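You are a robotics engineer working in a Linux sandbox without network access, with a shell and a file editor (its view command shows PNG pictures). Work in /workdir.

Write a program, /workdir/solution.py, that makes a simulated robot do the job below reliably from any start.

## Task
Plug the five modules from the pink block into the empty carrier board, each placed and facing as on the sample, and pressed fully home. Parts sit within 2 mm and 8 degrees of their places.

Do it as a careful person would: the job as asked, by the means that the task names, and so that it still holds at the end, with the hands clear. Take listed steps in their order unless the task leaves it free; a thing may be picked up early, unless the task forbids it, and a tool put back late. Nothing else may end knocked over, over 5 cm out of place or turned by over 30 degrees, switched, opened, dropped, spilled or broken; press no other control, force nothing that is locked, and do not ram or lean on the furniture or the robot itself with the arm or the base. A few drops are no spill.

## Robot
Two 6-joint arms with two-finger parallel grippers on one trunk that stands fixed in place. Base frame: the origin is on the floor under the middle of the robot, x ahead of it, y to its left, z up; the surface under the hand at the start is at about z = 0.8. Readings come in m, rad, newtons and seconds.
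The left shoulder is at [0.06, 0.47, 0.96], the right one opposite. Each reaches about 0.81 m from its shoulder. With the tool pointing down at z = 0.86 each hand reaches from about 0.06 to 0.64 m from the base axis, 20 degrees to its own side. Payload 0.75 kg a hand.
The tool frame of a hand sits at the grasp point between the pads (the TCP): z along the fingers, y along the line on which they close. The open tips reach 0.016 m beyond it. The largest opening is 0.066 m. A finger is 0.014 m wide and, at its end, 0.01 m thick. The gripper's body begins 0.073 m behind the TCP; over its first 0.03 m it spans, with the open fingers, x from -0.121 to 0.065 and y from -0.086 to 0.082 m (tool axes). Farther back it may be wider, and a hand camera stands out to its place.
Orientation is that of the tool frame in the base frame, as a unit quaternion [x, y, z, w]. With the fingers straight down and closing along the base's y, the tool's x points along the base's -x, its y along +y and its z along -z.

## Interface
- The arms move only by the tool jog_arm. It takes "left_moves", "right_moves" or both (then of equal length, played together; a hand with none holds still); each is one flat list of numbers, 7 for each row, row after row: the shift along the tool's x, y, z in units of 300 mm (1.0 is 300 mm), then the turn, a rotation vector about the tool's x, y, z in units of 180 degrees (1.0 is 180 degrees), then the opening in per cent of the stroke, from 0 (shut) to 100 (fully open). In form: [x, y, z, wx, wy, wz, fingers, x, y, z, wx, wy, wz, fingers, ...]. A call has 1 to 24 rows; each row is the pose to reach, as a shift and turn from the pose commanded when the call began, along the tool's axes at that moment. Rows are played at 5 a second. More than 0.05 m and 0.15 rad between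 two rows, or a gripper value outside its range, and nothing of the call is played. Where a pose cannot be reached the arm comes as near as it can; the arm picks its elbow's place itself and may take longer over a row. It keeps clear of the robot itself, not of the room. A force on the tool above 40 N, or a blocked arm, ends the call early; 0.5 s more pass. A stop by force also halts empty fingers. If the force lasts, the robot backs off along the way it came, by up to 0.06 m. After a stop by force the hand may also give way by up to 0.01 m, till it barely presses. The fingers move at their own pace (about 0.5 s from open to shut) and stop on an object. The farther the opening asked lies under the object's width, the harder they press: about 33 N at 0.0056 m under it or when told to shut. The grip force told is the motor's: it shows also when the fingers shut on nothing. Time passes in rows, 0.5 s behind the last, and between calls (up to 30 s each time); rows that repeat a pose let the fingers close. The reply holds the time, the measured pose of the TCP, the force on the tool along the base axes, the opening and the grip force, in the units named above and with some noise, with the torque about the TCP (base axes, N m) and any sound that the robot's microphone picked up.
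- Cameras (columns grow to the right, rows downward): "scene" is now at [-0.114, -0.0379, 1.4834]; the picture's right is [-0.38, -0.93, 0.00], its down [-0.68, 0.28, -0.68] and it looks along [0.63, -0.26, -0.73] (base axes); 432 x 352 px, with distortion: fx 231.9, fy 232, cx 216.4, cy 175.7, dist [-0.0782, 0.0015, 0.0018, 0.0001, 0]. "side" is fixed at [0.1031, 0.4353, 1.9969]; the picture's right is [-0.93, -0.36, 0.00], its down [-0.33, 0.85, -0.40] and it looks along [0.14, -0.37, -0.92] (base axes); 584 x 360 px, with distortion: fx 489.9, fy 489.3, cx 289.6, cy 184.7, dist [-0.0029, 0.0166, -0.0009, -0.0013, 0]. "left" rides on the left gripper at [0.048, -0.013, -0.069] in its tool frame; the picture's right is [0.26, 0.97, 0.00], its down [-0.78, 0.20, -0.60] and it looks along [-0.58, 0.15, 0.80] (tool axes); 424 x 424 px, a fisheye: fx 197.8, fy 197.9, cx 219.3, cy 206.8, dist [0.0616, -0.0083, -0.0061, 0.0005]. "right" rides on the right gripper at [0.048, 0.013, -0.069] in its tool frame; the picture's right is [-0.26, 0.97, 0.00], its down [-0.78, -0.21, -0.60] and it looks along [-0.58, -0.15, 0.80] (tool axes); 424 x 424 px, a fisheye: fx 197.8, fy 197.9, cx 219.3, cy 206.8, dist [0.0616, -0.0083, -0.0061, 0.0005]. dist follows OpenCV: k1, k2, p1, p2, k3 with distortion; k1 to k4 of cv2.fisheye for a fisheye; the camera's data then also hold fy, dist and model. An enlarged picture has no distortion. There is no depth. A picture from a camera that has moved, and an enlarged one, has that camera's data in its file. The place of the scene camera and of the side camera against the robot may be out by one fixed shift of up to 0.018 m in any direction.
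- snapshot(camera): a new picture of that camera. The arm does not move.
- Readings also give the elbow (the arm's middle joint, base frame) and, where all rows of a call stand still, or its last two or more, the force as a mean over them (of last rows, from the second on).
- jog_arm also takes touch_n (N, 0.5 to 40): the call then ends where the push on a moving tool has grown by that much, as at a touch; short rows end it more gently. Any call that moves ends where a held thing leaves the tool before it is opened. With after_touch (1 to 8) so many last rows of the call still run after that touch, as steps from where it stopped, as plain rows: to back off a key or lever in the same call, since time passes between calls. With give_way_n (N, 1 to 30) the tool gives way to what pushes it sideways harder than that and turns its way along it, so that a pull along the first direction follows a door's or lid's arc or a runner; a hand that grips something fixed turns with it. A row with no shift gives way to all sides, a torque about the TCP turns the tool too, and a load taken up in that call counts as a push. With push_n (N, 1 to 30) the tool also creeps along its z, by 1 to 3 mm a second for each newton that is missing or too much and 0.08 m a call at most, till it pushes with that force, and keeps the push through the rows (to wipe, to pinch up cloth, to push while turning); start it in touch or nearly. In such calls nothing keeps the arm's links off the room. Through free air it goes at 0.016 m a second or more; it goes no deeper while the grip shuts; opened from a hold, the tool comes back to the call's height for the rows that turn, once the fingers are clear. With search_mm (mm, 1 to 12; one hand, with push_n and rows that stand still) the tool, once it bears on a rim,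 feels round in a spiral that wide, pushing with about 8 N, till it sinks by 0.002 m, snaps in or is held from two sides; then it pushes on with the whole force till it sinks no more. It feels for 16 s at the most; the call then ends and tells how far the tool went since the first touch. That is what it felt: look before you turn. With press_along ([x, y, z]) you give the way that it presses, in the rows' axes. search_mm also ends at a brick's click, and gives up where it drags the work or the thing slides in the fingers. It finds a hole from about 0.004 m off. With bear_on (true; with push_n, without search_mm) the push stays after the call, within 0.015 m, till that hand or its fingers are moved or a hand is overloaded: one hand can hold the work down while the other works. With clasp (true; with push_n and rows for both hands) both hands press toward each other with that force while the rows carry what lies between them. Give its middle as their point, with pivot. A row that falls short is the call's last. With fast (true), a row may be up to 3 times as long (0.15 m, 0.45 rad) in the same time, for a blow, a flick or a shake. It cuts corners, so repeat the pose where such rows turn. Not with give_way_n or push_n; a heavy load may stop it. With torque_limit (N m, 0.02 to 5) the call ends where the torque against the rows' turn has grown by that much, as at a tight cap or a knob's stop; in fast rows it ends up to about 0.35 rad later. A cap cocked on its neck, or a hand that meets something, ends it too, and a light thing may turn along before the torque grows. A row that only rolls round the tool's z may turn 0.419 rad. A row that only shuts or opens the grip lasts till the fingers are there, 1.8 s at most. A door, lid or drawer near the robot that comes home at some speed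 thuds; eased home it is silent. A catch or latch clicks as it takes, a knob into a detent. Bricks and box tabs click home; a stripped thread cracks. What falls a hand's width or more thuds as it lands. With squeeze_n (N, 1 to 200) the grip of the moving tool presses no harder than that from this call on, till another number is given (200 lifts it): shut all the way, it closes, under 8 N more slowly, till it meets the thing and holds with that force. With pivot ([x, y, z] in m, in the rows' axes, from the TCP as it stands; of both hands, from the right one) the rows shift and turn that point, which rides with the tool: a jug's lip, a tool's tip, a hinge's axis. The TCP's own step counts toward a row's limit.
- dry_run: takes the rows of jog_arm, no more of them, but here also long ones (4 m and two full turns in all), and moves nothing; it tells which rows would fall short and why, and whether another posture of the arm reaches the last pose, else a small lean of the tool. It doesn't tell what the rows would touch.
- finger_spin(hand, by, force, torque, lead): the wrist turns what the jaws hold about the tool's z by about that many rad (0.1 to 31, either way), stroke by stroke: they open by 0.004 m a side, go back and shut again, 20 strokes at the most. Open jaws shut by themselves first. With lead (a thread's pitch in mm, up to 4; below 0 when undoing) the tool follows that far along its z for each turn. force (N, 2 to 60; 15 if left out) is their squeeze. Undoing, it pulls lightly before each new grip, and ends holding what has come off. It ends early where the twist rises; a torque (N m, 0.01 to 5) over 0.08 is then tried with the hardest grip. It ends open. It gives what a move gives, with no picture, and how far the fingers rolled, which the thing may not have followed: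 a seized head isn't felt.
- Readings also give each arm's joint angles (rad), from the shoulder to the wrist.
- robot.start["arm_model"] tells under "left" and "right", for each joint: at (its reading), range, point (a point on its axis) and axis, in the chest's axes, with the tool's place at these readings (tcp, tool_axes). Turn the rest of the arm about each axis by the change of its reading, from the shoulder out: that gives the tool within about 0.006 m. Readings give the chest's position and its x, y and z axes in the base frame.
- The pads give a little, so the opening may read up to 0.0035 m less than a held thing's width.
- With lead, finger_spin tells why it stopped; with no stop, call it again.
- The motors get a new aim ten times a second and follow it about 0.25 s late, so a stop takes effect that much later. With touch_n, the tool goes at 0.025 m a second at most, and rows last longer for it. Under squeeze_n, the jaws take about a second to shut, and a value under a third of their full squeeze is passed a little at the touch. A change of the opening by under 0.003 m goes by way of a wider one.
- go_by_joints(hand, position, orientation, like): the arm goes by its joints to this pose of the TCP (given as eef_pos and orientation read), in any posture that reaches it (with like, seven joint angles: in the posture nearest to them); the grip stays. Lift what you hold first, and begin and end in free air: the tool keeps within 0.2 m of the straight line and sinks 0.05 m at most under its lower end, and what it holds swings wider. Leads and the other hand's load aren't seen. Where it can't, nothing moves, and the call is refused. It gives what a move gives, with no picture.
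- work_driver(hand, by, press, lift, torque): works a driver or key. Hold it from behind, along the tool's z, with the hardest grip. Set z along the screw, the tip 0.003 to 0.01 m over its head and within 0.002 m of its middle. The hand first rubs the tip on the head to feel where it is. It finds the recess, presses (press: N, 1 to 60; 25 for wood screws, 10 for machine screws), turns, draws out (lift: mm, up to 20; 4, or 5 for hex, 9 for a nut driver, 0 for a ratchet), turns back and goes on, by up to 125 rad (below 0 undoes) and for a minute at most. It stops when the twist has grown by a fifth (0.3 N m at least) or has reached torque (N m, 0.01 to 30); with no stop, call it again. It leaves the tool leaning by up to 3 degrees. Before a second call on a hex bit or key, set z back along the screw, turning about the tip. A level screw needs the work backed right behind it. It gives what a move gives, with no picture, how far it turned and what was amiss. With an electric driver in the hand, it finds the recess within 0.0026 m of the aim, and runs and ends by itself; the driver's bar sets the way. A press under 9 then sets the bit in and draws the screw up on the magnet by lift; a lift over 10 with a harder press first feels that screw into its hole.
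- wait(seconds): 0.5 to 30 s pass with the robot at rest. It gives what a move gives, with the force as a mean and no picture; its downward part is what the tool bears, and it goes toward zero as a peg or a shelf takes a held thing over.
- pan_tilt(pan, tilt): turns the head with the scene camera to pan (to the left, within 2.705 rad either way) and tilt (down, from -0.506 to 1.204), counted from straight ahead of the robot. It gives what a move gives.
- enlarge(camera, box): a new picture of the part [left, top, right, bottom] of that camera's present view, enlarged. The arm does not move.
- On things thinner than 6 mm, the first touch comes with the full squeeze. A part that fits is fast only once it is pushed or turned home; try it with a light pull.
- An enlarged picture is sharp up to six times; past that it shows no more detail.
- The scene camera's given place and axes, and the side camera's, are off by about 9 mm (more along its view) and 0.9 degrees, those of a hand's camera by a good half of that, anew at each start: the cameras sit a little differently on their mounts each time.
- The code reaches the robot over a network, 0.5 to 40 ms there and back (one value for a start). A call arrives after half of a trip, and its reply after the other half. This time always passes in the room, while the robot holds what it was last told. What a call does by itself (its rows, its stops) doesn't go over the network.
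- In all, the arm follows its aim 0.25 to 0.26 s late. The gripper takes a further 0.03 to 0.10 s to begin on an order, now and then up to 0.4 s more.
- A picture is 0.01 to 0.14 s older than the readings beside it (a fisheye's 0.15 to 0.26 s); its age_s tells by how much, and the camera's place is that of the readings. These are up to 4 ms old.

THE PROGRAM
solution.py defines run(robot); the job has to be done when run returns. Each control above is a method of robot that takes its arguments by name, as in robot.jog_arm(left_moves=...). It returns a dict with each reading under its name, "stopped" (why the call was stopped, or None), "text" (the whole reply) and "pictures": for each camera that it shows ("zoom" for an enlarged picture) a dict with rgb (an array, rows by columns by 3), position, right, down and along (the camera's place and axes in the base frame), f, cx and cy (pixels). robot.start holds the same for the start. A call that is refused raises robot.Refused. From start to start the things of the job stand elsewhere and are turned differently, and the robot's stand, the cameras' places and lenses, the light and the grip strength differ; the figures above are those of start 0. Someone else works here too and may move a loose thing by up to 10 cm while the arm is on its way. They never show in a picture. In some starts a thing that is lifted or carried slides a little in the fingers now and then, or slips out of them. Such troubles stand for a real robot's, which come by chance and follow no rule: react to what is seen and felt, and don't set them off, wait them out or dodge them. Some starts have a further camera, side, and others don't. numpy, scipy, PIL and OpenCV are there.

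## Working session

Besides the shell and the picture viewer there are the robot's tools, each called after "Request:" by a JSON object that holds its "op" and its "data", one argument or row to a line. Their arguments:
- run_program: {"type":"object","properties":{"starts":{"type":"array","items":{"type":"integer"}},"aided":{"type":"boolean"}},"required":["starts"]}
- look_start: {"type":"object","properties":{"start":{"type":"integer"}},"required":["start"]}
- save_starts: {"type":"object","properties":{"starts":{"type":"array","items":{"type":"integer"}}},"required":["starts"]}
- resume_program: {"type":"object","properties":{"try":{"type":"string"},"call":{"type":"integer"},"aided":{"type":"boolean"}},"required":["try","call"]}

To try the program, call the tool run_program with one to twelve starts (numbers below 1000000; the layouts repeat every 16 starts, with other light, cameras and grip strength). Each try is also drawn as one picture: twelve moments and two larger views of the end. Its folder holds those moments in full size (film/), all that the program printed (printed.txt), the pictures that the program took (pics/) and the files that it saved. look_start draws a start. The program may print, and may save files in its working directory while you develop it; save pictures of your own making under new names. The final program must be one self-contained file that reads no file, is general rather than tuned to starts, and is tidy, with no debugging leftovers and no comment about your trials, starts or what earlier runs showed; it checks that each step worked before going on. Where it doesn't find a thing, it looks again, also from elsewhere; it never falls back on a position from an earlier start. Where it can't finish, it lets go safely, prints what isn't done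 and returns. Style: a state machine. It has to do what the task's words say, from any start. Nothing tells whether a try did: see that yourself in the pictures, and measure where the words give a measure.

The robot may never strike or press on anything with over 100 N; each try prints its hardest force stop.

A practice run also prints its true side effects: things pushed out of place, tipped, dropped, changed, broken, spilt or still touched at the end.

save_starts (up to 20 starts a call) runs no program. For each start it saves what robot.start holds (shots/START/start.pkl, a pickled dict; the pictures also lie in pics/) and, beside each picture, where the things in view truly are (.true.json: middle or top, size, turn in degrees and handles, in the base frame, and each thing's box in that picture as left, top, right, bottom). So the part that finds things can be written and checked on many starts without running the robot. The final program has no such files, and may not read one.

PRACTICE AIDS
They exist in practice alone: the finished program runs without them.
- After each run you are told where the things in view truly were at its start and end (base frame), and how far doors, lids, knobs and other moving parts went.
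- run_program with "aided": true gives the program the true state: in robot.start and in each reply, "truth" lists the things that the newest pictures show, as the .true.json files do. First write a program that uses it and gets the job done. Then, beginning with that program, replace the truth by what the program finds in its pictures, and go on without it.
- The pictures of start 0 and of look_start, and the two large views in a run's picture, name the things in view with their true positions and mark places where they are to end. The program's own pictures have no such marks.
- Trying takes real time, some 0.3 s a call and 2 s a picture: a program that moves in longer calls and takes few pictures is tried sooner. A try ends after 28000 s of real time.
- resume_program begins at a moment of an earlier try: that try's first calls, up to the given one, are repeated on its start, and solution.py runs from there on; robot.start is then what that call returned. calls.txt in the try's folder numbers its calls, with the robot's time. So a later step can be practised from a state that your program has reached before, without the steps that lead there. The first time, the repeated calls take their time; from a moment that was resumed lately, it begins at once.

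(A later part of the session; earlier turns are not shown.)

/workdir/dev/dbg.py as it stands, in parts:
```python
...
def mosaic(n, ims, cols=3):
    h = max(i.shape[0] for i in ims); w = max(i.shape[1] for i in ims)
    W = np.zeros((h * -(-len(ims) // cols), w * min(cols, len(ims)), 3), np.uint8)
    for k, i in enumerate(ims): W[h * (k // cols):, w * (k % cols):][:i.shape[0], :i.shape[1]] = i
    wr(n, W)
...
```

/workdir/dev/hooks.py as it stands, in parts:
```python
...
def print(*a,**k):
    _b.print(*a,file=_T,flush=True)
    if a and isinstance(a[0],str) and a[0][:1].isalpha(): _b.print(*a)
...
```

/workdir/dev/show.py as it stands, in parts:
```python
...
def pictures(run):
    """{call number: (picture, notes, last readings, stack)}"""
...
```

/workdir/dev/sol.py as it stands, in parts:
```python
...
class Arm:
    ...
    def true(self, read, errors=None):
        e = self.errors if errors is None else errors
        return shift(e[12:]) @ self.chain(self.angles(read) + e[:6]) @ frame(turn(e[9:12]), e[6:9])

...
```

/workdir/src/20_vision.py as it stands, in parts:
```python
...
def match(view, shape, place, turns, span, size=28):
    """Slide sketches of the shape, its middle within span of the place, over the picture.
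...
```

```bash
cd /workdir/runs; awk '/^\[1(6[0-9]|7|8|9)[0-9]? /{p=1} /^\[20[0-9] /{p=0} p' 014_start6/trace.txt | sed -n 1,200p | grep -n "" | awk -F: '{print}' | sed -n 1,5p >/dev/null; python3 - <<'E'
import re
def seg(run,a,b):
    on=False
    for l in open(f'/workdir/runs/{run}/trace.txt'):
        m=re.match(r'\[(\d+) ',l)
        if m: on=a<=int(m[1])<=b
        if on and not l.startswith('     no '): print(l.rstrip()[:150])
    print()
seg('014_start6',160,230)
seg('014_start8',190,250)
E
cat > /workdir/dev/seg.py <<'E'
import re,sys
def seg(run,a,b):
    on=False
    for l in open(f'/workdir/runs/{run}/trace.txt'):
        m=re.match(r'\[(\d+) ',l)
        if m: on=a<=int(m[1])<=b
        if on and not l.startswith('     no '): print(l.rstrip()[:150])
    print()
seg(sys.argv[1],int(sys.argv[2]),int(sys.argv[3]))
E
```

```text
[162 t284] CARRY red
[164 t292] ALIGN red
     fit fit_held red e0.87 c0.00 d0.42 [427.5  20.6 844.3] yaw -90.0 tilt 2.0
     fit align board e1.00 c0.00 d0.19 [448.2 -23.8 811.5] yaw -89.9 tilt 0.1
   held [ 1.7 -0.1 -2.3 -2.3 -0.1  0.6] goal [-1.  -0.2 -0.5 -0.1  0.   0.1]
[165 t292] PLUG_IN red
        [-0.9  2.3 11.2] 4.4
        [0.5 0.7 9.8] 3.7
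        [1.  0.2 9.4] 4.2
        [ 0.1 -0.   7.2] 3.9
        [0.2 0.9 6.6] 4.4
        [0.3 0.9 6.6] 5.3
        [0.3 0.9 5.9] 8.7
        [0.2 1.  4.2] 9.0
        [0.2 1.1 4. ] 6.5
        [0.2 1.1 4. ] 9.4
        [0.3 1.1 3.7] 11.8
        [0.2 0.8 0.1] 6.7 snap
        [ 0.3  1.  -0. ] 10.6
        [ 0.3  1.  -0. ] 11.4
        [ 0.4  1.  -0. ] 15.3
        [ 0.4  1.1 -0.1] 17.3
[182 t305] RELEASE red
[185 t309] INSPECT red
     fit seating board e0.62 c0.00 d0.60 [449.7 -22.2 812.2] yaw -90.1 tilt 0.0
     fit seating red e0.95 c0.00 d0.40 [429.1  21.5 827.5] yaw -89.9 tilt 0.7
     seating red None
inspect (thumbstick): the module does not sit home
[186 t309] RECOVER red
[187 t311] SEARCH
     fit follow_block block e0.81 c0.00 d0.97 [ 454.5 -181.3  809.5] yaw 89.8 tilt 0.3
     fit identify red e0.96 c0.72 d5.25 [424.5  21.9 830.6] yaw -89.8 tilt 0.0
[192 t317] PLAN
   move red LY c0.2 g0.0 d5.5 -6/0.92>-6/0.92
[192 t317] APPROACH red
     fit identify red e0.85 c0.74 d0.27 [429.1  21.3 823.3] yaw -89.7 tilt 0.0
     fit follow_block block e0.00 c0.00 d99.00 [ 454.5 -181.3  809. ] yaw 89.8 tilt 0.0
   move red LY c0.2 g0.0 d5.5 -5/0.92>-6/0.92
[194 t330] GRASP red
        [ 2.5 -1.8 37.4] 4.8
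        [-0.6 -1.5 29.6] 6.6
        [-0.9 -1.2 21.1] 5.6
        [-0.2 -1.4 12.2] 5.8
        [ 0.4 -0.5 11.1] 6.3
        [-0.2  1.6  3.1] 1.9
        [0.7 0.5 0.5] 5.0
   gap -1.0 held [-0.6  0.  -0.9 -0.2 -0.3 -0. ]
[202 t338] CARRY red
[203 t340] ALIGN red
     fit fit_held red e0.81 c0.00 d0.40 [427.5  23.8 838.9] yaw -89.6 tilt 0.7
     fit fit_held red e0.80 c0.00 d0.39 [427.5  23.8 838.9] yaw -89.6 tilt 0.5
     fit fit_held red e0.81 c0.00 d0.40 [427.5  23.8 838.9] yaw -89.6 tilt 0.5
     fit fit_held red e0.74 c0.00 d0.39 [427.6  23.8 839.5] yaw -88.8 tilt 3.8
     fit align board e0.80 c0.00 d0.26 [448.2 -22.4 811.3] yaw -89.9 tilt 0.1
   held [ 0.5  0.1 -2.1 -0.3 -1.  -0.4] goal [-1.1  1.1 -0.6  0.1  0.   0.2]
[204 t340] PLUG_IN red
        [ 0.1  1.6 13.7] 2.9
        [-0.2  0.6 11.3] 0.6
        [-0.4  0.3 11.3] 2.4
        [-0.7  0.7  9.3] 2.1
        [-0.7  0.6  9.3] 2.6
        [-0.4  0.2  8.7] 0.3
        [ 0.3 -0.1  8.1] 1.5
        [ 0.3 -0.3  7.4] 3.2
        [ 0.2 -1.1  7.2] 5.3
        [ 0.3 -1.4  6.8] 10.1
        [ 0.3 -1.3  6.6] 10.0
        [ 0.2 -0.5  5.3] 6.9
        [ 0.2 -0.4  4.4] 9.1
        [ 0.2 -0.4  4.3] 9.9
        [ 0.4 -0.3  3.5] 8.5
        [ 0.1 -0.3  1.4] 8.9
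        [ 0.3 -0.5 -0.3] 12.0 snap
        [ 0.3 -0.5 -0.4] 15.7
        [ 0.4 -0.6 -0.4] 17.5
[223 t354] RELEASE red
[226 t358] INSPECT red
     fit seating board e0.82 c0.00 d0.26 [448.4 -23.  811.7] yaw -90.0 tilt 0.0
     fit seating red e0.84 c0.00 d0.38 [428.9  21.4 824.3] yaw -89.4 tilt 0.6
     seating red [ 0.1 -0.6 -0.7  0.3  0.4  0.5]
[227 t358] PLAN red
   move yellow LY c18.7 g1.2 d5.5 -24/1.02>-39/0.64 REST14
[227 t358] APPROACH yellow
     fit identify yellow e0.91 c0.80 d0.26 [532.8  57.7 811.5] yaw 155.1 tilt 0.0
     fit follow_block block e0.00 c0.00 d99.00 [ 454.5 -181.3  809. ] yaw 89.8 tilt 0.0
   move yellow LY c21.1 g3.0 d5.5 -23/1.02>-39/0.60 REST14
[229 t365] GRASP yellow
        [ 0.6  3.2 20.6] 0.1
        [ 0.4  1.6 13.4] 4.7
        [ 0.1 -0.  13.1] 5.1
        [-0.3 -0.7 12.6] 5.5
        [-0.3 -0.7 12.3] 5.3
        [-0.9 -1.4 12. ] 3.6
        [-0.9 -1.3 11.8] 4.6
        [-1.   0.3 10.1] 4.0
        [1.  1.1 8.2] 6.0
        [0.1 0.7 4.4] 5.6
        [-0.5  1.  -1.2] 5.2
   gap -1.3000000000000007 held [-0.9  0.  -1.4 -0.3 -0.1 -0.1]

[190 t321] CARRY purple
[193 t333] ALIGN purple
     fit fit_held purple e0.95 c0.00 d0.44 [479.8  92.5 844.3] yaw -90.3 tilt 2.3
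     fit align board e0.98 c0.00 d0.25 [451.  69. 812.] yaw -90.6 tilt 0.0
   held [ 0.8  0.1 -1.9 -2.   0.8 -1.1] goal [-1.3 -1.2  0.  -0.   0.   0. ]
[194 t333] PLUG_IN purple
        [ 0.1 -0.1 13.5] 5.3
        [ 0.1 -0.6 12.2] 4.8
        [ 0.1 -0.5 10.3] 5.9
        [ 1.  -0.4  8.5] 5.4
        [ 0.9 -0.4  7.9] 6.3
        [ 0.9 -0.4  7.7] 8.1
        [ 1.  -0.3  7.6] 10.7
        [ 1.1 -0.1  7.4] 8.3
        [1.  0.3 5.6] 9.5
        [0.9 0.1 5.1] 11.1
        [0.8 0.4 4.4] 10.5
        [1.3 0.6 1. ] 10.1 snap
        [1.4 0.5 0.9] 13.2
        [1.4 0.5 0.5] 14.4
        [1.2 0.1 0.4] 16.9
        [ 1.2 -0.   0.4] 19.6
[211 t347] RELEASE purple
[214 t350] INSPECT purple
     fit seating board e0.90 c0.00 d0.28 [451.2  69.8 812.8] yaw -90.6 tilt 0.0
     fit seating purple e0.97 c0.00 d0.62 [480.4  90.9 827.6] yaw -90.4 tilt 2.1
     seating purple None
inspect (controller): the module does not sit home
[215 t350] RECOVER purple
[216 t352] SEARCH
     fit follow_block block e0.79 c0.00 d0.97 [456.8 -89.3 809.5] yaw 89.5 tilt 0.2
     fit identify purple e0.95 c0.43 d10.29 [482.4  91.8 825. ] yaw -90.3 tilt 0.0
     fit identify purple e0.95 c0.60 d5.37 [475.5  91.2 832.4] yaw -90.2 tilt 0.0
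[220 t357] PLAN
   move purple LY c0.0 g0.0 d5.5 0/0.99>0/1.00
[220 t357] APPROACH purple
     fit identify purple e0.98 c0.80 d0.25 [481.2  90.9 824.8] yaw -90.7 tilt 0.0
     fit follow_block block e0.00 c0.00 d99.00 [456.8 -89.3 809. ] yaw 89.5 tilt 0.0
   move purple LY c0.0 g0.0 d5.5 0/0.99>0/1.00
[222 t375] GRASP purple
        [ 1.5  2.8 20.7] 4.3
        [ 0.5  1.4 11.6] 5.1
        [-0.5  0.9  8.5] 3.0
        [-1.   1.2  0.9] 1.9
        [ 0.1 -0.  -0.2] 1.8
   gap -1.1999999999999993 held [ 0.2  0.  -0.2 -0.4 -0.3 -0.1]
[228 t382] CARRY purple
[229 t384] ALIGN purple
     fit fit_held purple e0.94 c0.00 d0.41 [480.6  91.7 843.1] yaw -90.8 tilt 0.7
     fit align board e1.00 c0.00 d0.17 [452.1  69.6 811.9] yaw -90.6 tilt 0.1
   held [ 0.3  0.2 -0.9 -0.2 -1.  -0. ] goal [-0.2 -0.6 -0.1 -0.1 -0.   0. ]
[230 t384] PLUG_IN purple
        [-0.4  1.3 14.4] 1.0
        [-0.9  1.7  8.7] 1.5
        [0.3 0.  8.9] 3.3
        [ 0.5 -0.7  8.8] 4.4
        [ 0.5 -1.5  8.3] 5.7
        [ 0.4 -0.7  6.9] 4.8
        [ 0.3 -0.3  6.1] 7.2
        [ 0.3 -0.3  5. ] 9.0
        [ 0.4 -0.3  4.5] 10.3
        [ 0.4 -0.3  4.3] 6.7
        [ 0.4 -0.3  4.1] 9.6
        [ 0.4 -0.3  3.8] 10.7
        [ 0.6 -0.3  0.4] 8.0 snap
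        [ 0.7 -0.3  0.3] 12.4
        [ 0.8 -0.4  0.2] 15.1
[245 t395] RELEASE purple
[248 t399] INSPECT purple
     fit seating board e0.98 c0.00 d0.18 [452.2  69.6 813. ] yaw -90.5 tilt 0.1
     fit seating purple e0.99 c0.00 d0.53 [480.8  91.2 826.7] yaw -90.2 tilt 0.9
     seating purple [-0.1 -0.1  0.5  0.9  0.4  0.3]
[249 t399] PLAN purple
   move red RY c6.7 g0.0 d5.5 0/1.52>0/0.83 REST0
[249 t399] APPROACH red
     fit identify red e0.91 c0.70 d0.30 [ 350.  -139.   811.1] yaw 47.8 tilt 0.0
     fit follow_block block e0.88 c0.00 d0.88 [452.5 -87.7 809. ] yaw 89.8 tilt 0.1
   move red RY c6.6 g0.0 d5.5 0/1.50>0/0.84 REST0
```

```bash
cd /workdir/dev; python3 seg.py 014_start3 195 282 | head -120; python3 show.py 014_start3 196 198 213 258 260 270
```

```text
[195 t266] PLAN red
   move purple RX c7.7 g2.5 d2.5 -13/1.17>36/1.06
[195 t266] APPROACH purple
     fit identify purple e0.90 c0.83 d0.38 [ 497.7 -170.3  809.5] yaw 170.6 tilt 49.6
     fit follow_block block e0.93 c0.00 d5.05 [ 381.4 -167.1  809. ] yaw 90.9 tilt 0.0
   move purple RX c7.7 g2.5 d2.5 -13/1.24>36/1.06
[197 t271] PLAN purple
   move purple RX c12.7 g3.7 d2.5 -13/1.23>36/1.07
[197 t271] APPROACH purple
     fit identify purple e0.92 c0.83 d0.39 [ 498.1 -170.2  809.9] yaw 170.5 tilt 49.4
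     fit follow_block block e0.97 c0.00 d5.05 [ 381.8 -167.1  809. ] yaw 90.8 tilt 0.0
   move purple RX c10.7 g3.7 d2.5 -19/1.31>29/1.01
[199 t278] GRASP purple
        [-0.2  1.  18.4] 5.9
        [-0.5 -0.2 11.3] 5.7
        [-1.8 -1.2  5.3] 1.9
        [-0.4 -0.8  4.4] 4.3
        [-0.4 -0.4  1.5] 6.4
        [-0.1 -0.1  1.5] 7.5
        [0.4 0.2 1.4] 8.8
grasp (controller): the fingers were held up 1.4 mm above the grasp
[207 t287] RECOVER purple
[209 t290] SEARCH
     fit follow_block block e0.93 c0.00 d0.83 [ 385.5 -166.2  808.7] yaw 90.8 tilt 0.1
     fit identify purple e0.96 c0.65 d14.34 [ 504.6 -170.2  802.7] yaw 170.9 tilt 48.7
[212 t294] PLAN
   move purple RX c13.2 g4.2 d2.5 12/1.22>-36/1.05
[212 t294] APPROACH purple
     fit identify purple e0.87 c0.79 d0.52 [ 497.3 -169.7  810. ] yaw 170.5 tilt 49.2
     fit follow_block block e0.92 c0.00 d0.67 [ 381.7 -168.1  809.1] yaw 91.0 tilt 0.0
   move purple RX c10.7 g3.7 d2.5 19/1.30>-29/0.98
[214 t304] GRASP purple
        [ 1.7 -0.3 23.4] 5.2
        [ 0.9 -1.4 15.4] 5.4
        [-0.5 -0.6  8.3] 4.9
        [-0.1 -0.5  3.7] 5.5
        [-0.7 -0.7  1.5] 8.2
        [-0.5 -0.5  1.5] 10.0
        [-0.3 -0.2  1.5] 10.4
grasp (controller): the fingers were held up 1.5 mm above the grasp
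[222 t312] RECOVER purple
[224 t315] SEARCH
     fit follow_block block e0.94 c0.00 d0.83 [ 386.1 -165.5  808.7] yaw 90.7 tilt 0.2
     fit identify purple e0.89 c0.66 d14.60 [ 506.1 -170.5  801.1] yaw 170.7 tilt 48.5
[227 t320] PLAN
   move purple RX c15.6 g3.7 d2.5 -12/1.22>36/1.07
[227 t320] APPROACH purple
     fit identify purple e0.92 c0.83 d0.40 [ 497.8 -170.2  809.9] yaw 170.5 tilt 49.4
     fit follow_block block e0.92 c0.00 d5.05 [ 383.3 -165.6  809. ] yaw 90.7 tilt 0.0
   move purple RX c13.7 g3.7 d2.5 -19/1.31>29/1.01
[229 t328] GRASP purple
        [ 1.9 -1.9 18.8] 4.8
        [ 0.9 -1.2 11.5] 6.2
        [-0.9 -0.6  5.4] 3.3
        [-0.9  0.2  1.7] 8.3
        [0.7 0.6 1.6] 8.3
        [0.8 0.7 1.6] 9.3
        [0.9 0.6 1.5] 9.0
        [0.9 0.5 1.4] 10.7
grasp (controller): the fingers were held up 1.4 mm above the grasp
[238 t339] RECOVER purple
[240 t342] SEARCH
     fit follow_block block e0.92 c0.00 d0.83 [ 387.  -165.   808.7] yaw 90.9 tilt 0.2
     fit identify purple e0.97 c0.66 d14.70 [ 503.8 -170.   803.7] yaw 170.5 tilt 48.8
[243 t346] PLAN
   move purple RX c13.6 g3.7 d2.5 18/1.29>-29/0.98
[243 t346] APPROACH purple
     fit identify purple e0.92 c0.81 d0.47 [ 498.  -169.1  810.2] yaw 170.6 tilt 49.4
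     fit follow_block block e0.89 c0.00 d0.67 [ 383.7 -166.   809. ] yaw 91.2 tilt 0.0
   move purple RX c13.7 g3.7 d2.5 19/1.30>-29/0.98
[245 t356] GRASP purple
        [-1.5  1.9 20.5] 4.2
        [-0.5  1.1 12. ] 5.1
        [-0.4  1.   8.6] 4.1
        [0.4 0.3 3.9] 4.4
        [-0.1 -0.4  1.4] 7.8
        [-0.1 -0.4  1.4] 9.0
        [ 0.7 -0.2  1.3] 9.9
grasp (controller): the fingers were held up 1.3 mm above the grasp
[252 t366] RECOVER purple
[254 t369] SEARCH
     fit follow_block block e0.94 c0.00 d0.83 [ 387.4 -164.6  808.7] yaw 90.8 tilt 0.2
     fit identify purple e0.96 c0.65 d14.95 [ 502.3 -169.5  806.1] yaw 167.9 tilt 49.0
[257 t374] PLAN
   move purple RX c10.3 g3.7 d2.5 -37/1.44>12/0.76
[257 t374] APPROACH purple
     fit identify purple e0.92 c0.76 d0.52 [ 499.4 -168.   810.3] yaw 170.6 tilt 49.1
     fit follow_block block e0.76 c0.00 d0.77 [ 386.  -164.5  809. ] yaw 90.9 tilt 0.0
   move purple RX c10.3 g3.7 d2.5 -37/1.50>12/0.76
[259 t383] PLAN purple
   move purple RX c15.9 g5.5 d2.5 -37/1.49>12/1.26 REST0
[259 t383] APPROACH purple
     fit identify purple e0.88 c0.76 d0.52 [ 499.1 -167.8  810.2] yaw 170.8 tilt 49.1
     fit follow_block block e1.00 c0.00 d0.71 [ 385.8 -164.5  809.5] yaw 90.9 tilt 0.1
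   move purple RX c15.8 g5.5 d2.5 -37/1.49>12/1.26 REST0
[261 t392] GRASP purple
        [-2.8  0.  19.3] 4.8
        [-2.6  0.4  8.4] 4.3
        [0.6 1.4 8.8] 5.0
        [-0.3 -0.1  7.3] 2.8
        [0.5 0.2 3.9] 4.6
        [1.1 0.7 0.8] 5.1
        [ 1.1 -0.4 -0.2] 4.9
   gap -1.1000000000000014 held [-0.6  0.   0.1  0.2 -0.3 -0.8]
[269 t403] CARRY purple
[270 t408] ALIGN purple
     fit fit_held purple e0.97 c0.00 d0.41 [ 413.7 -195.3  838.3] yaw 90.7 tilt 2.1
     fit follow_block block e0.89 c0.00 d0.42 [ 390.4 -166.9  807.7] yaw 90.5 tilt 0.4
   held [-1.3 -0.3 -1.  -0.1  1.6 -0.7] goal [-4.3  2.7  0.   0.   0.   0.5]
[271 t408] SET_DOWN purple
        [ 0.7 -0.6  7.6] 5.7
        [-1.1 -0.3  2.7] 2.4
        [-0.4  0.4  1.7] 4.9
        [-0.3  0.2  1. ] 8.4
        [-0.3  0.2  1. ] 8.6
        [-0.1  0.4  0.9] 12.4
[278 t414] RELEASE purple
[281 t417] INSPECT purple
     fit identify purple e0.96 c0.78 d0.25 [ 411.4 -193.4  823. ] yaw 91.0 tilt 0.0
     fit follow_block block e0.90 c0.00 d0.38 [ 390.2 -166.9  807.9] yaw 90.6 tilt 0.4
```

View /workdir/v/t.png

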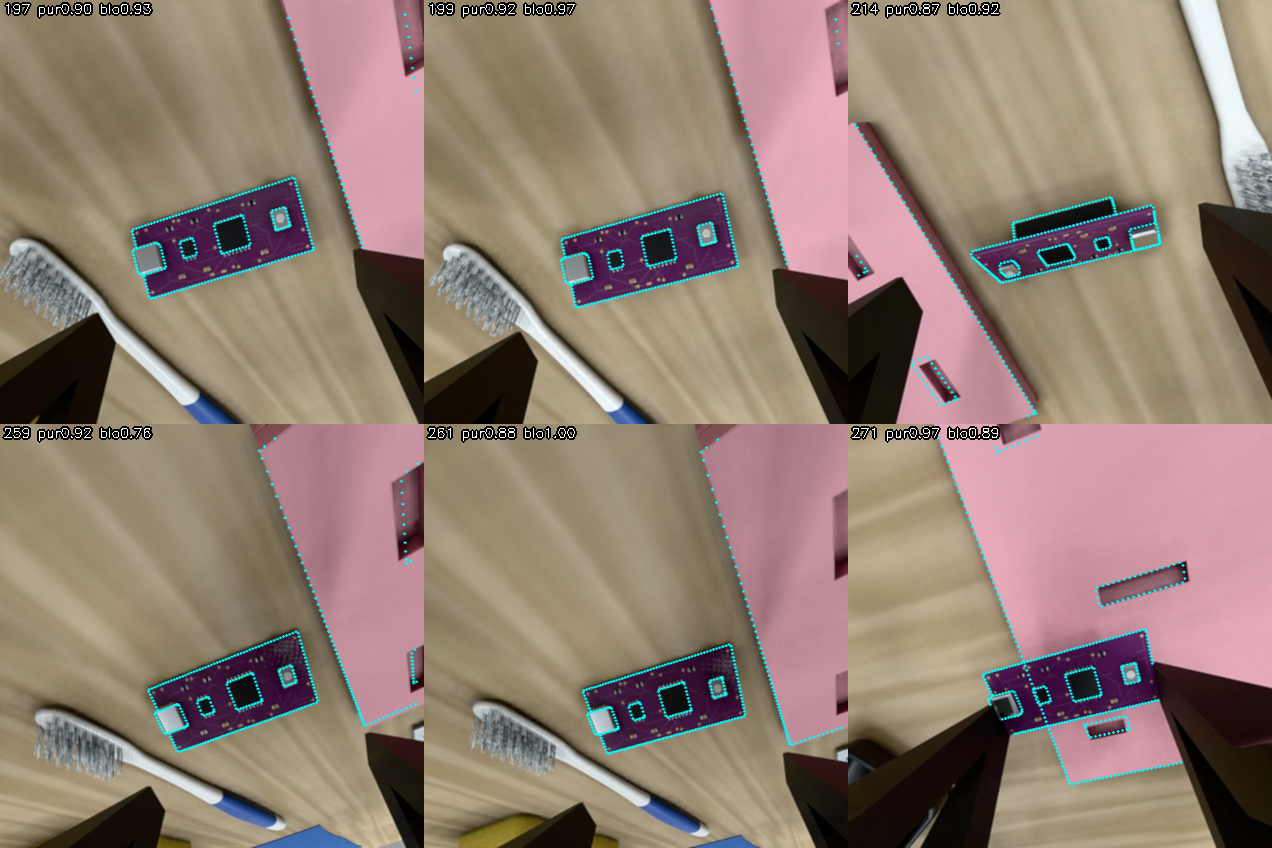

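```bash
cd /workdir/dev; python3 seg.py 014_start8 284 323; python3 seg.py 014_start10 152 190
```

```text
[286 t460] CARRY red
[288 t467] ALIGN red
     fit fit_held red e0.79 c0.00 d0.42 [433.2 114.  846.7] yaw -90.0 tilt 1.5
     fit fit_held red e0.79 c0.00 d0.42 [433.2 114.  846.7] yaw -90.0 tilt 1.5
     fit fit_held red e0.79 c0.00 d0.42 [433.2 114.  846.7] yaw -90.0 tilt 1.5
     fit fit_held red e0.79 c0.00 d0.42 [433.2 114.  846.7] yaw -90.0 tilt 1.5
     fit align board e1.00 c0.00 d0.23 [451.3  70.1 811.1] yaw -90.6 tilt 0.1
   held [-1.8  0.6 -0.8 -1.7 -0.6 -0.1] goal [-1.  -0.1 -0.9 -0.1  0.   0. ]
[289 t467] PLUG_IN red
        [-1.6  2.7  8.7] -4.4
        [-0.2  0.9  8.9] -2.1
        [-0.1  0.4  8.9] -3.1
        [ 0.6 -1.1  8.2] 6.1
        [ 0.7 -1.3  8.1] 9.1
plug_in (thumbstick): the plug bears on the rim of the socket
[294 t471] RECOVER red
[296 t474] CARRY red
[297 t476] ALIGN red
     fit fit_held red e0.76 c0.00 d0.43 [433.3 116.3 846.5] yaw -90.7 tilt 0.2
     fit fit_held red e0.77 c0.00 d0.42 [433.3 116.3 846.5] yaw -90.5 tilt 0.1
     fit fit_held red e0.79 c0.00 d0.43 [433.3 116.3 846.5] yaw -90.6 tilt 0.1
     fit fit_held red e0.76 c0.00 d0.42 [433.3 116.3 846.5] yaw -90.6 tilt 0.2
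     fit align board e0.99 c0.00 d0.26 [451.4  70.2 812. ] yaw -90.5 tilt 0.0
   held [-1.9  0.6 -0.8 -1.7 -0.6 -0.2] goal [-1.  -0.  -0.  -0.   0.   0.1]
[298 t476] PLUG_IN red
        [ 0.5  2.4 15. ] 1.6
        [-0.3  0.9 11.2] 3.9
        [-0.4  0.9 10.8] 2.5
        [-0.5  1.3  9.3] 1.4
        [-0.1 -0.8  9.2] 3.1
        [ 0.2 -1.2  9. ] 3.4
        [ 0.2 -1.2  8.9] 1.8
        [ 0.1 -0.9  8.7] 1.8
        [ 0.2 -1.   8.7] 1.1
        [ 0.6 -0.5  7.3] 4.8
        [0.2 0.7 6. ] 7.5
        [0.  1.3 1.7] 3.0
        [0.1 1.4 1.7] 6.8
        [0.1 1.3 1.6] 8.6
        [0.1 1.2 1.2] 9.5
        [-0.4  1.3 -0.1] 7.2 snap
        [ 0.   1.4 -0.8] 10.2
        [ 0.1  1.4 -0.9] 13.4
        [ 0.1  1.4 -1. ] 15.7
        [ 0.2  1.4 -1. ] 15.5
        [ 0.2  1.4 -1.1] 16.0
[319 t492] RELEASE red
[322 t495] INSPECT red
     fit seating board e0.99 c0.00 d0.21 [451.1  70.4 812.7] yaw -90.5 tilt 0.0
     fit seating red e0.89 c0.00 d0.48 [432.  115.7 825.6] yaw -91.1 tilt 0.2
     seating red [ 0.   0.1 -0.4  0.2 -0.1 -0.6]
[323 t495] PLAN red
[323 t495] FINAL_CHECK
     fit seating board e0.93 c0.00 d0.21 [451.7  69.2 812.2] yaw -90.6 tilt 0.0
     fit seating blue e0.91 c0.00 d0.72 [432.7  68.8 823.7] yaw -90.6 tilt 0.7
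     seating blue [ 0.5 -0.7 -1.6  0.6  0.3  0. ]
     fit seating board e0.93 c0.00 d0.21 [451.7  69.2 812.2] yaw -90.6 tilt 0.0
     fit seating yellow e0.95 c0.00 d0.88 [431.8  24.  824.9] yaw -90.6 tilt 0.3
     seating yellow [ 0.  -0.5 -0.4 -0.2  0.1  0. ]
     fit seating board e0.93 c0.00 d0.21 [451.7  69.2 812.2] yaw -90.6 tilt 0.0
     fit seating green e0.89 c0.00 d1.54 [480.   28.9 824.7] yaw -90.7 tilt 0.2
     seating green [ 0.2 -0.1 -0.7 -0.2 -0.2 -0.1]
     fit seating board e0.93 c0.00 d0.21 [451.7  69.2 812.2] yaw -90.6 tilt 0.0
     fit seating purple e0.97 c0.00 d0.75 [480.9  90.6 824.6] yaw -90.7 tilt 1.4
     seating purple [ 0.4 -0.4 -0.8 -0.   1.4 -0.1]
     fit seating board e0.93 c0.00 d0.21 [451.7  69.2 812.2] yaw -90.6 tilt 0.0
     fit seating red e0.91 c0.00 d0.43 [433.1 114.5 824.1] yaw -91.2 tilt 0.4
     seating red [ 0.3  0.  -1.2 -0.1 -0.4 -0.5]
All five modules are plugged in as on the sample.
wall 584 cpu 107 pictures 52

[152 t233] CARRY yellow
[154 t240] ALIGN yellow
     fit fit_held yellow e0.92 c0.00 d0.35 [358.2 102.4 843.1] yaw -90.4 tilt 2.1
     fit align board e1.00 c0.00 d0.29 [376.5 149.3 811.9] yaw -90.3 tilt 0.0
   held [-0.8 -0.2 -1.   1.7 -0.4  0.9] goal [-0.5  0.2 -0.1 -0.   0.  -0.1]
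[155 t240] PLUG_IN yellow
        [ 1.4 -2.2  8. ] 1.3
        [ 0.6 -1.5  8. ] 2.5
        [ 0.4 -0.2  7.3] 2.3
        [0.4 0.3 6.9] 7.4
        [0.5 0.3 6.6] 5.6
        [0.4 0.2 6.6] 7.8
        [0.5 0.2 6.6] 9.6
        [0.7 0.2 6.4] 9.8
        [0.7 0.2 6.4] 12.2
        [0.7 0.2 6.3] 11.9
        [0.7 0.1 6.3] 14.4
plug_in (keypad): the plug bears on the rim of the socket
[167 t249] RECOVER yellow
[169 t252] CARRY yellow
[170 t254] ALIGN yellow
     fit fit_held yellow e0.91 c0.00 d0.33 [356.1 103.7 845.7] yaw -89.9 tilt 0.2
     fit align board e1.00 c0.00 d0.29 [376.1 149.  811.6] yaw -90.3 tilt 0.0
   held [-0.5 -0.  -1.4  1.6 -0.1  0.8] goal [-0.8 -0.1 -0.4 -0.  -0.  -0.1]
[171 t254] PLUG_IN yellow
        [-0.1 -0.4 16. ] 4.7
        [ 0.3 -0.6 11.7] 5.4
        [-0.  -0.5 10.2] 3.9
        [ 1.  -0.5  7.5] 5.1
        [ 0.9 -0.4  7. ] 7.1
        [ 0.9 -0.1  6.7] 7.9
        [ 1.  -0.1  5.6] 8.2
        [1.1 0.1 5.2] 11.0
        [1.1 0.1 4.6] 8.9
        [1.  0.3 1.5] 10.0 snap
        [1.  0.2 0.4] 14.8
        [1.  0.3 0.4] 11.1
        [1.  0.3 0.4] 13.2
        [1.  0.3 0.4] 14.6
        [1.1 0.3 0.3] 18.3
[186 t265] RELEASE yellow
[189 t268] INSPECT yellow
     fit seating board e1.00 c0.00 d0.27 [376.4 148.6 811.9] yaw -90.3 tilt 0.0
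     fit seating yellow e0.95 c0.00 d0.42 [356.7 104.3 825.2] yaw -90.0 tilt 0.4
     seating yellow [-0.1  0.6  0.1  0.2  0.3  0.2]
[190 t268] PLAN yellow
   move red RY c6.6 g0.0 d5.5 11/0.70>12/0.90 REST0
[190 t268] APPROACH red
     fit identify red e0.96 c0.82 d0.30 [500.2 -59.4 811.3] yaw -90.3 tilt 0.0
     fit follow_block block e1.00 c0.00 d0.85 [380.8  -6.2 809. ] yaw 89.7 tilt 0.0
   move red RY c6.6 g0.0 d5.5 11/0.70>12/0.90 REST0
```

```bash
cd /workdir; ls shots; ls shots/3 shots/3/pics 2>/dev/null | head -20; python3 - <<'E'
import json,glob
f=sorted(glob.glob('/workdir/shots/3/**/*scene*.true.json',recursive=True))[0]
d=json.load(open(f))
L=d if isinstance(d,list) else d.get('things',d)
for t in L:
    if any(k in str(t.get('name')) for k in('track','tray','brush','sponge','lead','reel','cloth')): print({k:v for k,v in t.items() if k!='box'})
E
cat dev/layouts.py | head -40; cat dev/dbg.py
```

```text
0
1
10
11
12
13
14
15
2
3
4
5
6
7
8
9
shots/3:
pics
start.pkl

shots/3/pics:
000_left.json
000_left.png
000_left.true.json
000_right.json
000_right.png
000_right.true.json
000_scene.json
000_scene.png
000_scene.true.json
000_side.json
000_side.png
000_side.true.json
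{'name': 'white trackball', 'centre': [0.452, -0.319, 0.818], 'size': [0.028, 0.028, 0.028], 'yaw': -56.0, 'tilt': 0, 'foot_top_z': [0.804, 0.832]}
{'name': 'black parts tray', 'centre': [0.452, -0.319, 0.808], 'size': [0.054, 0.054, 0.016], 'yaw': -56.0, 'tilt': 0, 'foot_top_z': [0.8, 0.816]}
{'name': 'small green lead board', 'centre': [0.63, -0.25, 0.804], 'size': [0.07, 0.05, 0.008], 'yaw': -90.0, 'tilt': 0, 'foot_top_z': [0.8, 0.808]}
{'name': 'flux brush', 'centre': [0.55, -0.1, 0.808], 'size': [0.19, 0.015, 0.017], 'yaw': -90.0, 'tilt': 0, 'foot_top_z': [0.8, 0.817], 'handles': [[0.55, -0.062, 0.804]]}
{'name': 'solder reel', 'centre': [0.697, -0.38, 0.813], 'size': [0.072, 0.058, 0.026], 'yaw': -90.0, 'tilt': 0, 'foot_top_z': [0.8, 0.826]}
{'name': 'bench cloth', 'centre': [0.623, 0.138, 0.801], 'corners': [[0.717, 0.049, 0.801], [0.71, 0.236, 0.801], [0.522, 0.23, 0.801], [0.53, 0.043, 0.801]], 'top_z': 0.802}
{'name': 'sponge', 'centre': [0.65, -0.08, 0.816], 'corners': [[0.68, -0.125, 0.803], [0.68, -0.035, 0.803], [0.62, -0.035, 0.803], [0.62, -0.125, 0.829]], 'top_z': 0.832}
import json,glob,pickle,numpy as np
def layout(s):
    d={}
    for f in glob.glob(f'/workdir/shots/{s}/pics/*.true.json'):
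        j=json.load(open(f))
        for t in (j if isinstance(j,list) else j.get('things',j)): d[t['name']]=t
    return d
if __name__=='__main__':
    for n,t in layout(0).items(): print(n,(1000*np.array(t.get('centre',t.get('top',[0])))).round().astype(int),(1000*np.array(t.get('size',[0]))).round().astype(int),t.get('yaw'))
    for s in range(16):
        d=layout(s);st=pickle.load(open(f'/workdir/shots/{s}/start.pkl','rb'))
        print(s,end=' ')
        for k in('pink','purple c','green radio','blue screen','yellow key','red thumb','parts tray','brush'):
            t=[t for n,t in d.items() if k in n]
            if not t: print(k[:3],'-',end=' | ');continue
            t=t[0];c=(1000*np.array(t['centre'])).round().astype(int)
            print(k[:3],c[0],c[1],int(t.get('yaw',0)),('T%d'%t['tilt'] if t.get('tilt') else ''),end='| ')
        print()
import os
os.environ['OPENBLAS_NUM_THREADS']='1'
from sol import *
import pickle,time,glob
np.set_printoptions(precision=2,suppress=True,linewidth=220)
def log(run): return pickle.load(open(glob.glob(f'/workdir/runs/{run}/log.pkl')[0],'rb'))
def wr(n, im): cv2.imwrite('/workdir/v/' + n + '.png', im[:, :, ::-1])
def mosaic(n, ims, cols=3):
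    h = max(i.shape[0] for i in ims); w = max(i.shape[1] for i in ims)
    W = np.zeros((h * -(-len(ims) // cols), w * min(cols, len(ims)), 3), np.uint8)
    for k, i in enumerate(ims): W[h * (k // cols):, w * (k % cols):][:i.shape[0], :i.shape[1]] = i
    wr(n, W)
def draw(view, items=(), s=1, text='', screens=()):
    im = cv2.resize(view.rgb.astype(np.uint8), None, fx=s, fy=s, interpolation=cv2.INTER_CUBIC if s>1 else cv2.INTER_AREA)
    for shape,T in items:
        for p in outline(view, shape, T, screens)[1]:
            cv2.circle(im, tuple(int(x) for x in ((p + 0.5) * s - 0.5) * 16), 12, (0, 255, 255), -1, cv2.LINE_AA, 4)
    for i,l in enumerate(text.split('\n')):
        cv2.putText(im,l,(3,13+14*i),0,0.45,(0,0,0),3);cv2.putText(im,l,(3,13+14*i),0,0.45,(255,255,255),1)
    return im
def notes(L):
    pic=None;last=L[0][2]
    for n,k,r,t in L:
        if 'left_eef_pos' in r:last=r
        if n=='enlarge':pic=r['pictures']['zoom']
        if n=='note': yield t,k,pic,last
MOD={m.name:m for m in MODULES}
```

```bash
cd /workdir/dev; python3 layouts.py | tail -16; cat > t_tray.py <<'E'
from dbg import *
from show import pictures,view_of
ims=[]
for run in('014_start3','014_start5','014_start10'):
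    P=pictures(run)
    sc=[n for n in P if P[n][4]=='scene']
    print(run,[(n,P[n][3].split('<')[2:4]) for n in sc][:8])
    for n in (sc[0],sc[5]): ims.append(P[n][0]['rgb'])
mosaic('t',ims,3)
E
python3 t_tray.py
```

```text
0 pin 378 -66 -90 | pur 340 -213 -92 | gre 286 -76 161 | blu 292 -11 -132 | yel 487 -26 -149 | red 410 -169 124 | par 413 -242 -110 | bru 550 0 -90 | 
1 pin 328 34 -90 | pur 457 95 -111 | gre 233 -5 -76 | blu 243 91 -107 | yel 355 107 131 T38| red 243 -87 114 | par 350 -136 -68 | bru 500 100 -90 | 
2 pin 378 -16 -90 | pur 502 -60 23 | gre 284 72 -50 | blu 431 93 -154 | yel 307 -144 -42 | red 370 -151 -140 | par 505 -125 -89 | bru 550 50 -90 | 
3 pin 378 -166 -90 | pur 495 -103 170 | gre 501 -178 -15 | blu 450 -46 -92 | yel 377 -342 -99 | red 321 -274 -164 | par 452 -319 -56 | bru 550 -100 -90 | 
4 pin 478 -66 -90 | pur 408 -205 -64 | gre 555 -160 -1 | blu 378 -27 -146 | yel 597 -43 32 | red 589 53 -80 | par 492 -220 -108 | bru 650 0 -90 | 
5 pin 328 -66 -90 | pur 295 -184 -22 | gre 442 -27 90 | blu 442 78 36 | yel 243 41 -170 | red 220 -46 0 | par 388 -208 -88 | bru 500 0 -90 | 
6 pin 428 -166 -90 | pur 448 -308 129 | gre 422 -228 -34 | blu 321 -154 96 | yel 509 70 155 | red 545 -130 31 | par 531 -289 -77 | bru 600 -100 -90 | 
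7 pin 378 -116 -90 | pur 271 -70 94 | gre 472 -3 117 | blu 392 -216 -160 | yel 320 -243 -172 | red 498 -80 -135 | par 471 -223 -89 | bru 550 -50 -90 | 
8 pin 428 -66 -90 | pur 536 -104 56 | gre 346 -217 174 | blu 334 22 166 | yel 526 52 138 | red 325 -120 48 | par 487 -215 -101 | bru 600 0 -90 | 
9 pin 428 -66 -90 | pur 542 -17 -6 | gre 521 -139 162 | blu 336 -75 110 | yel 554 71 61 | red 317 18 19 T101| par 525 -214 -62 | bru 600 0 -90 | 
10 pin 378 -16 -90 | pur 489 127 164 | gre 315 54 5 | blu 493 69 99 | yel 347 -128 39 | red 498 -69 -90 | par 482 -133 -109 | bru 550 50 -90 | 
11 pin 478 34 -90 | pur 444 -40 104 | gre 384 139 88 | blu 372 -15 10 | yel 402 -108 -46 | red 592 31 -163 | par 603 -102 -72 | bru 650 100 -90 | 
12 pin 328 34 -90 | pur 332 -84 174 | gre 249 125 68 | blu 238 32 1 | yel 440 156 34 | red 353 94 -159 | par 449 -109 -88 | bru 500 100 -90 | 
13 pin 444 -16 -91 | pur 543 229 68 | gre 327 30 109 | blu 446 48 -159 | yel 481 -118 -163 | red 559 -19 -178 | par 554 -123 -105 | bru 600 50 -90 | 
14 pin 428 -66 -90 | pur 424 -168 -153 | gre 336 22 -68 | blu 547 -45 4 | yel 550 59 -81 | red 435 -7 -167 | par 544 -171 -93 | bru 600 0 -90 | 
15 pin 381 -11 -88 | pur 293 -149 56 | gre 302 86 -94 | blu 353 -85 -21 | yel 378 54 169 T38| red 272 -62 -69 | par 402 -153 -103 | bru 550 50 -90 | 
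014_start3 [(8, ['survey', 'g']), (9, ['find_flat', 'survey']), (10, ['find_flat', 'survey']), (11, ['find_flat', 'survey']), (46, ['search', 'g']), (47, ['', 'genexpr>']), (48, ['', 'genexpr>']), (49, ['', 'genexpr>'])]
014_start5 [(8, ['survey', 'g']), (9, ['find_flat', 'survey']), (10, ['find_flat', 'survey']), (11, ['find_flat', 'survey']), (50, ['search', 'g']), (51, ['', 'genexpr>']), (59, ['search', 'g']), (60, ['', 'genexpr>'])]
014_start10 [(8, ['survey', 'g']), (9, ['find_flat', 'survey']), (10, ['find_flat', 'survey']), (11, ['find_flat', 'survey']), (49, ['search', 'g']), (50, ['', 'genexpr>'])]
```

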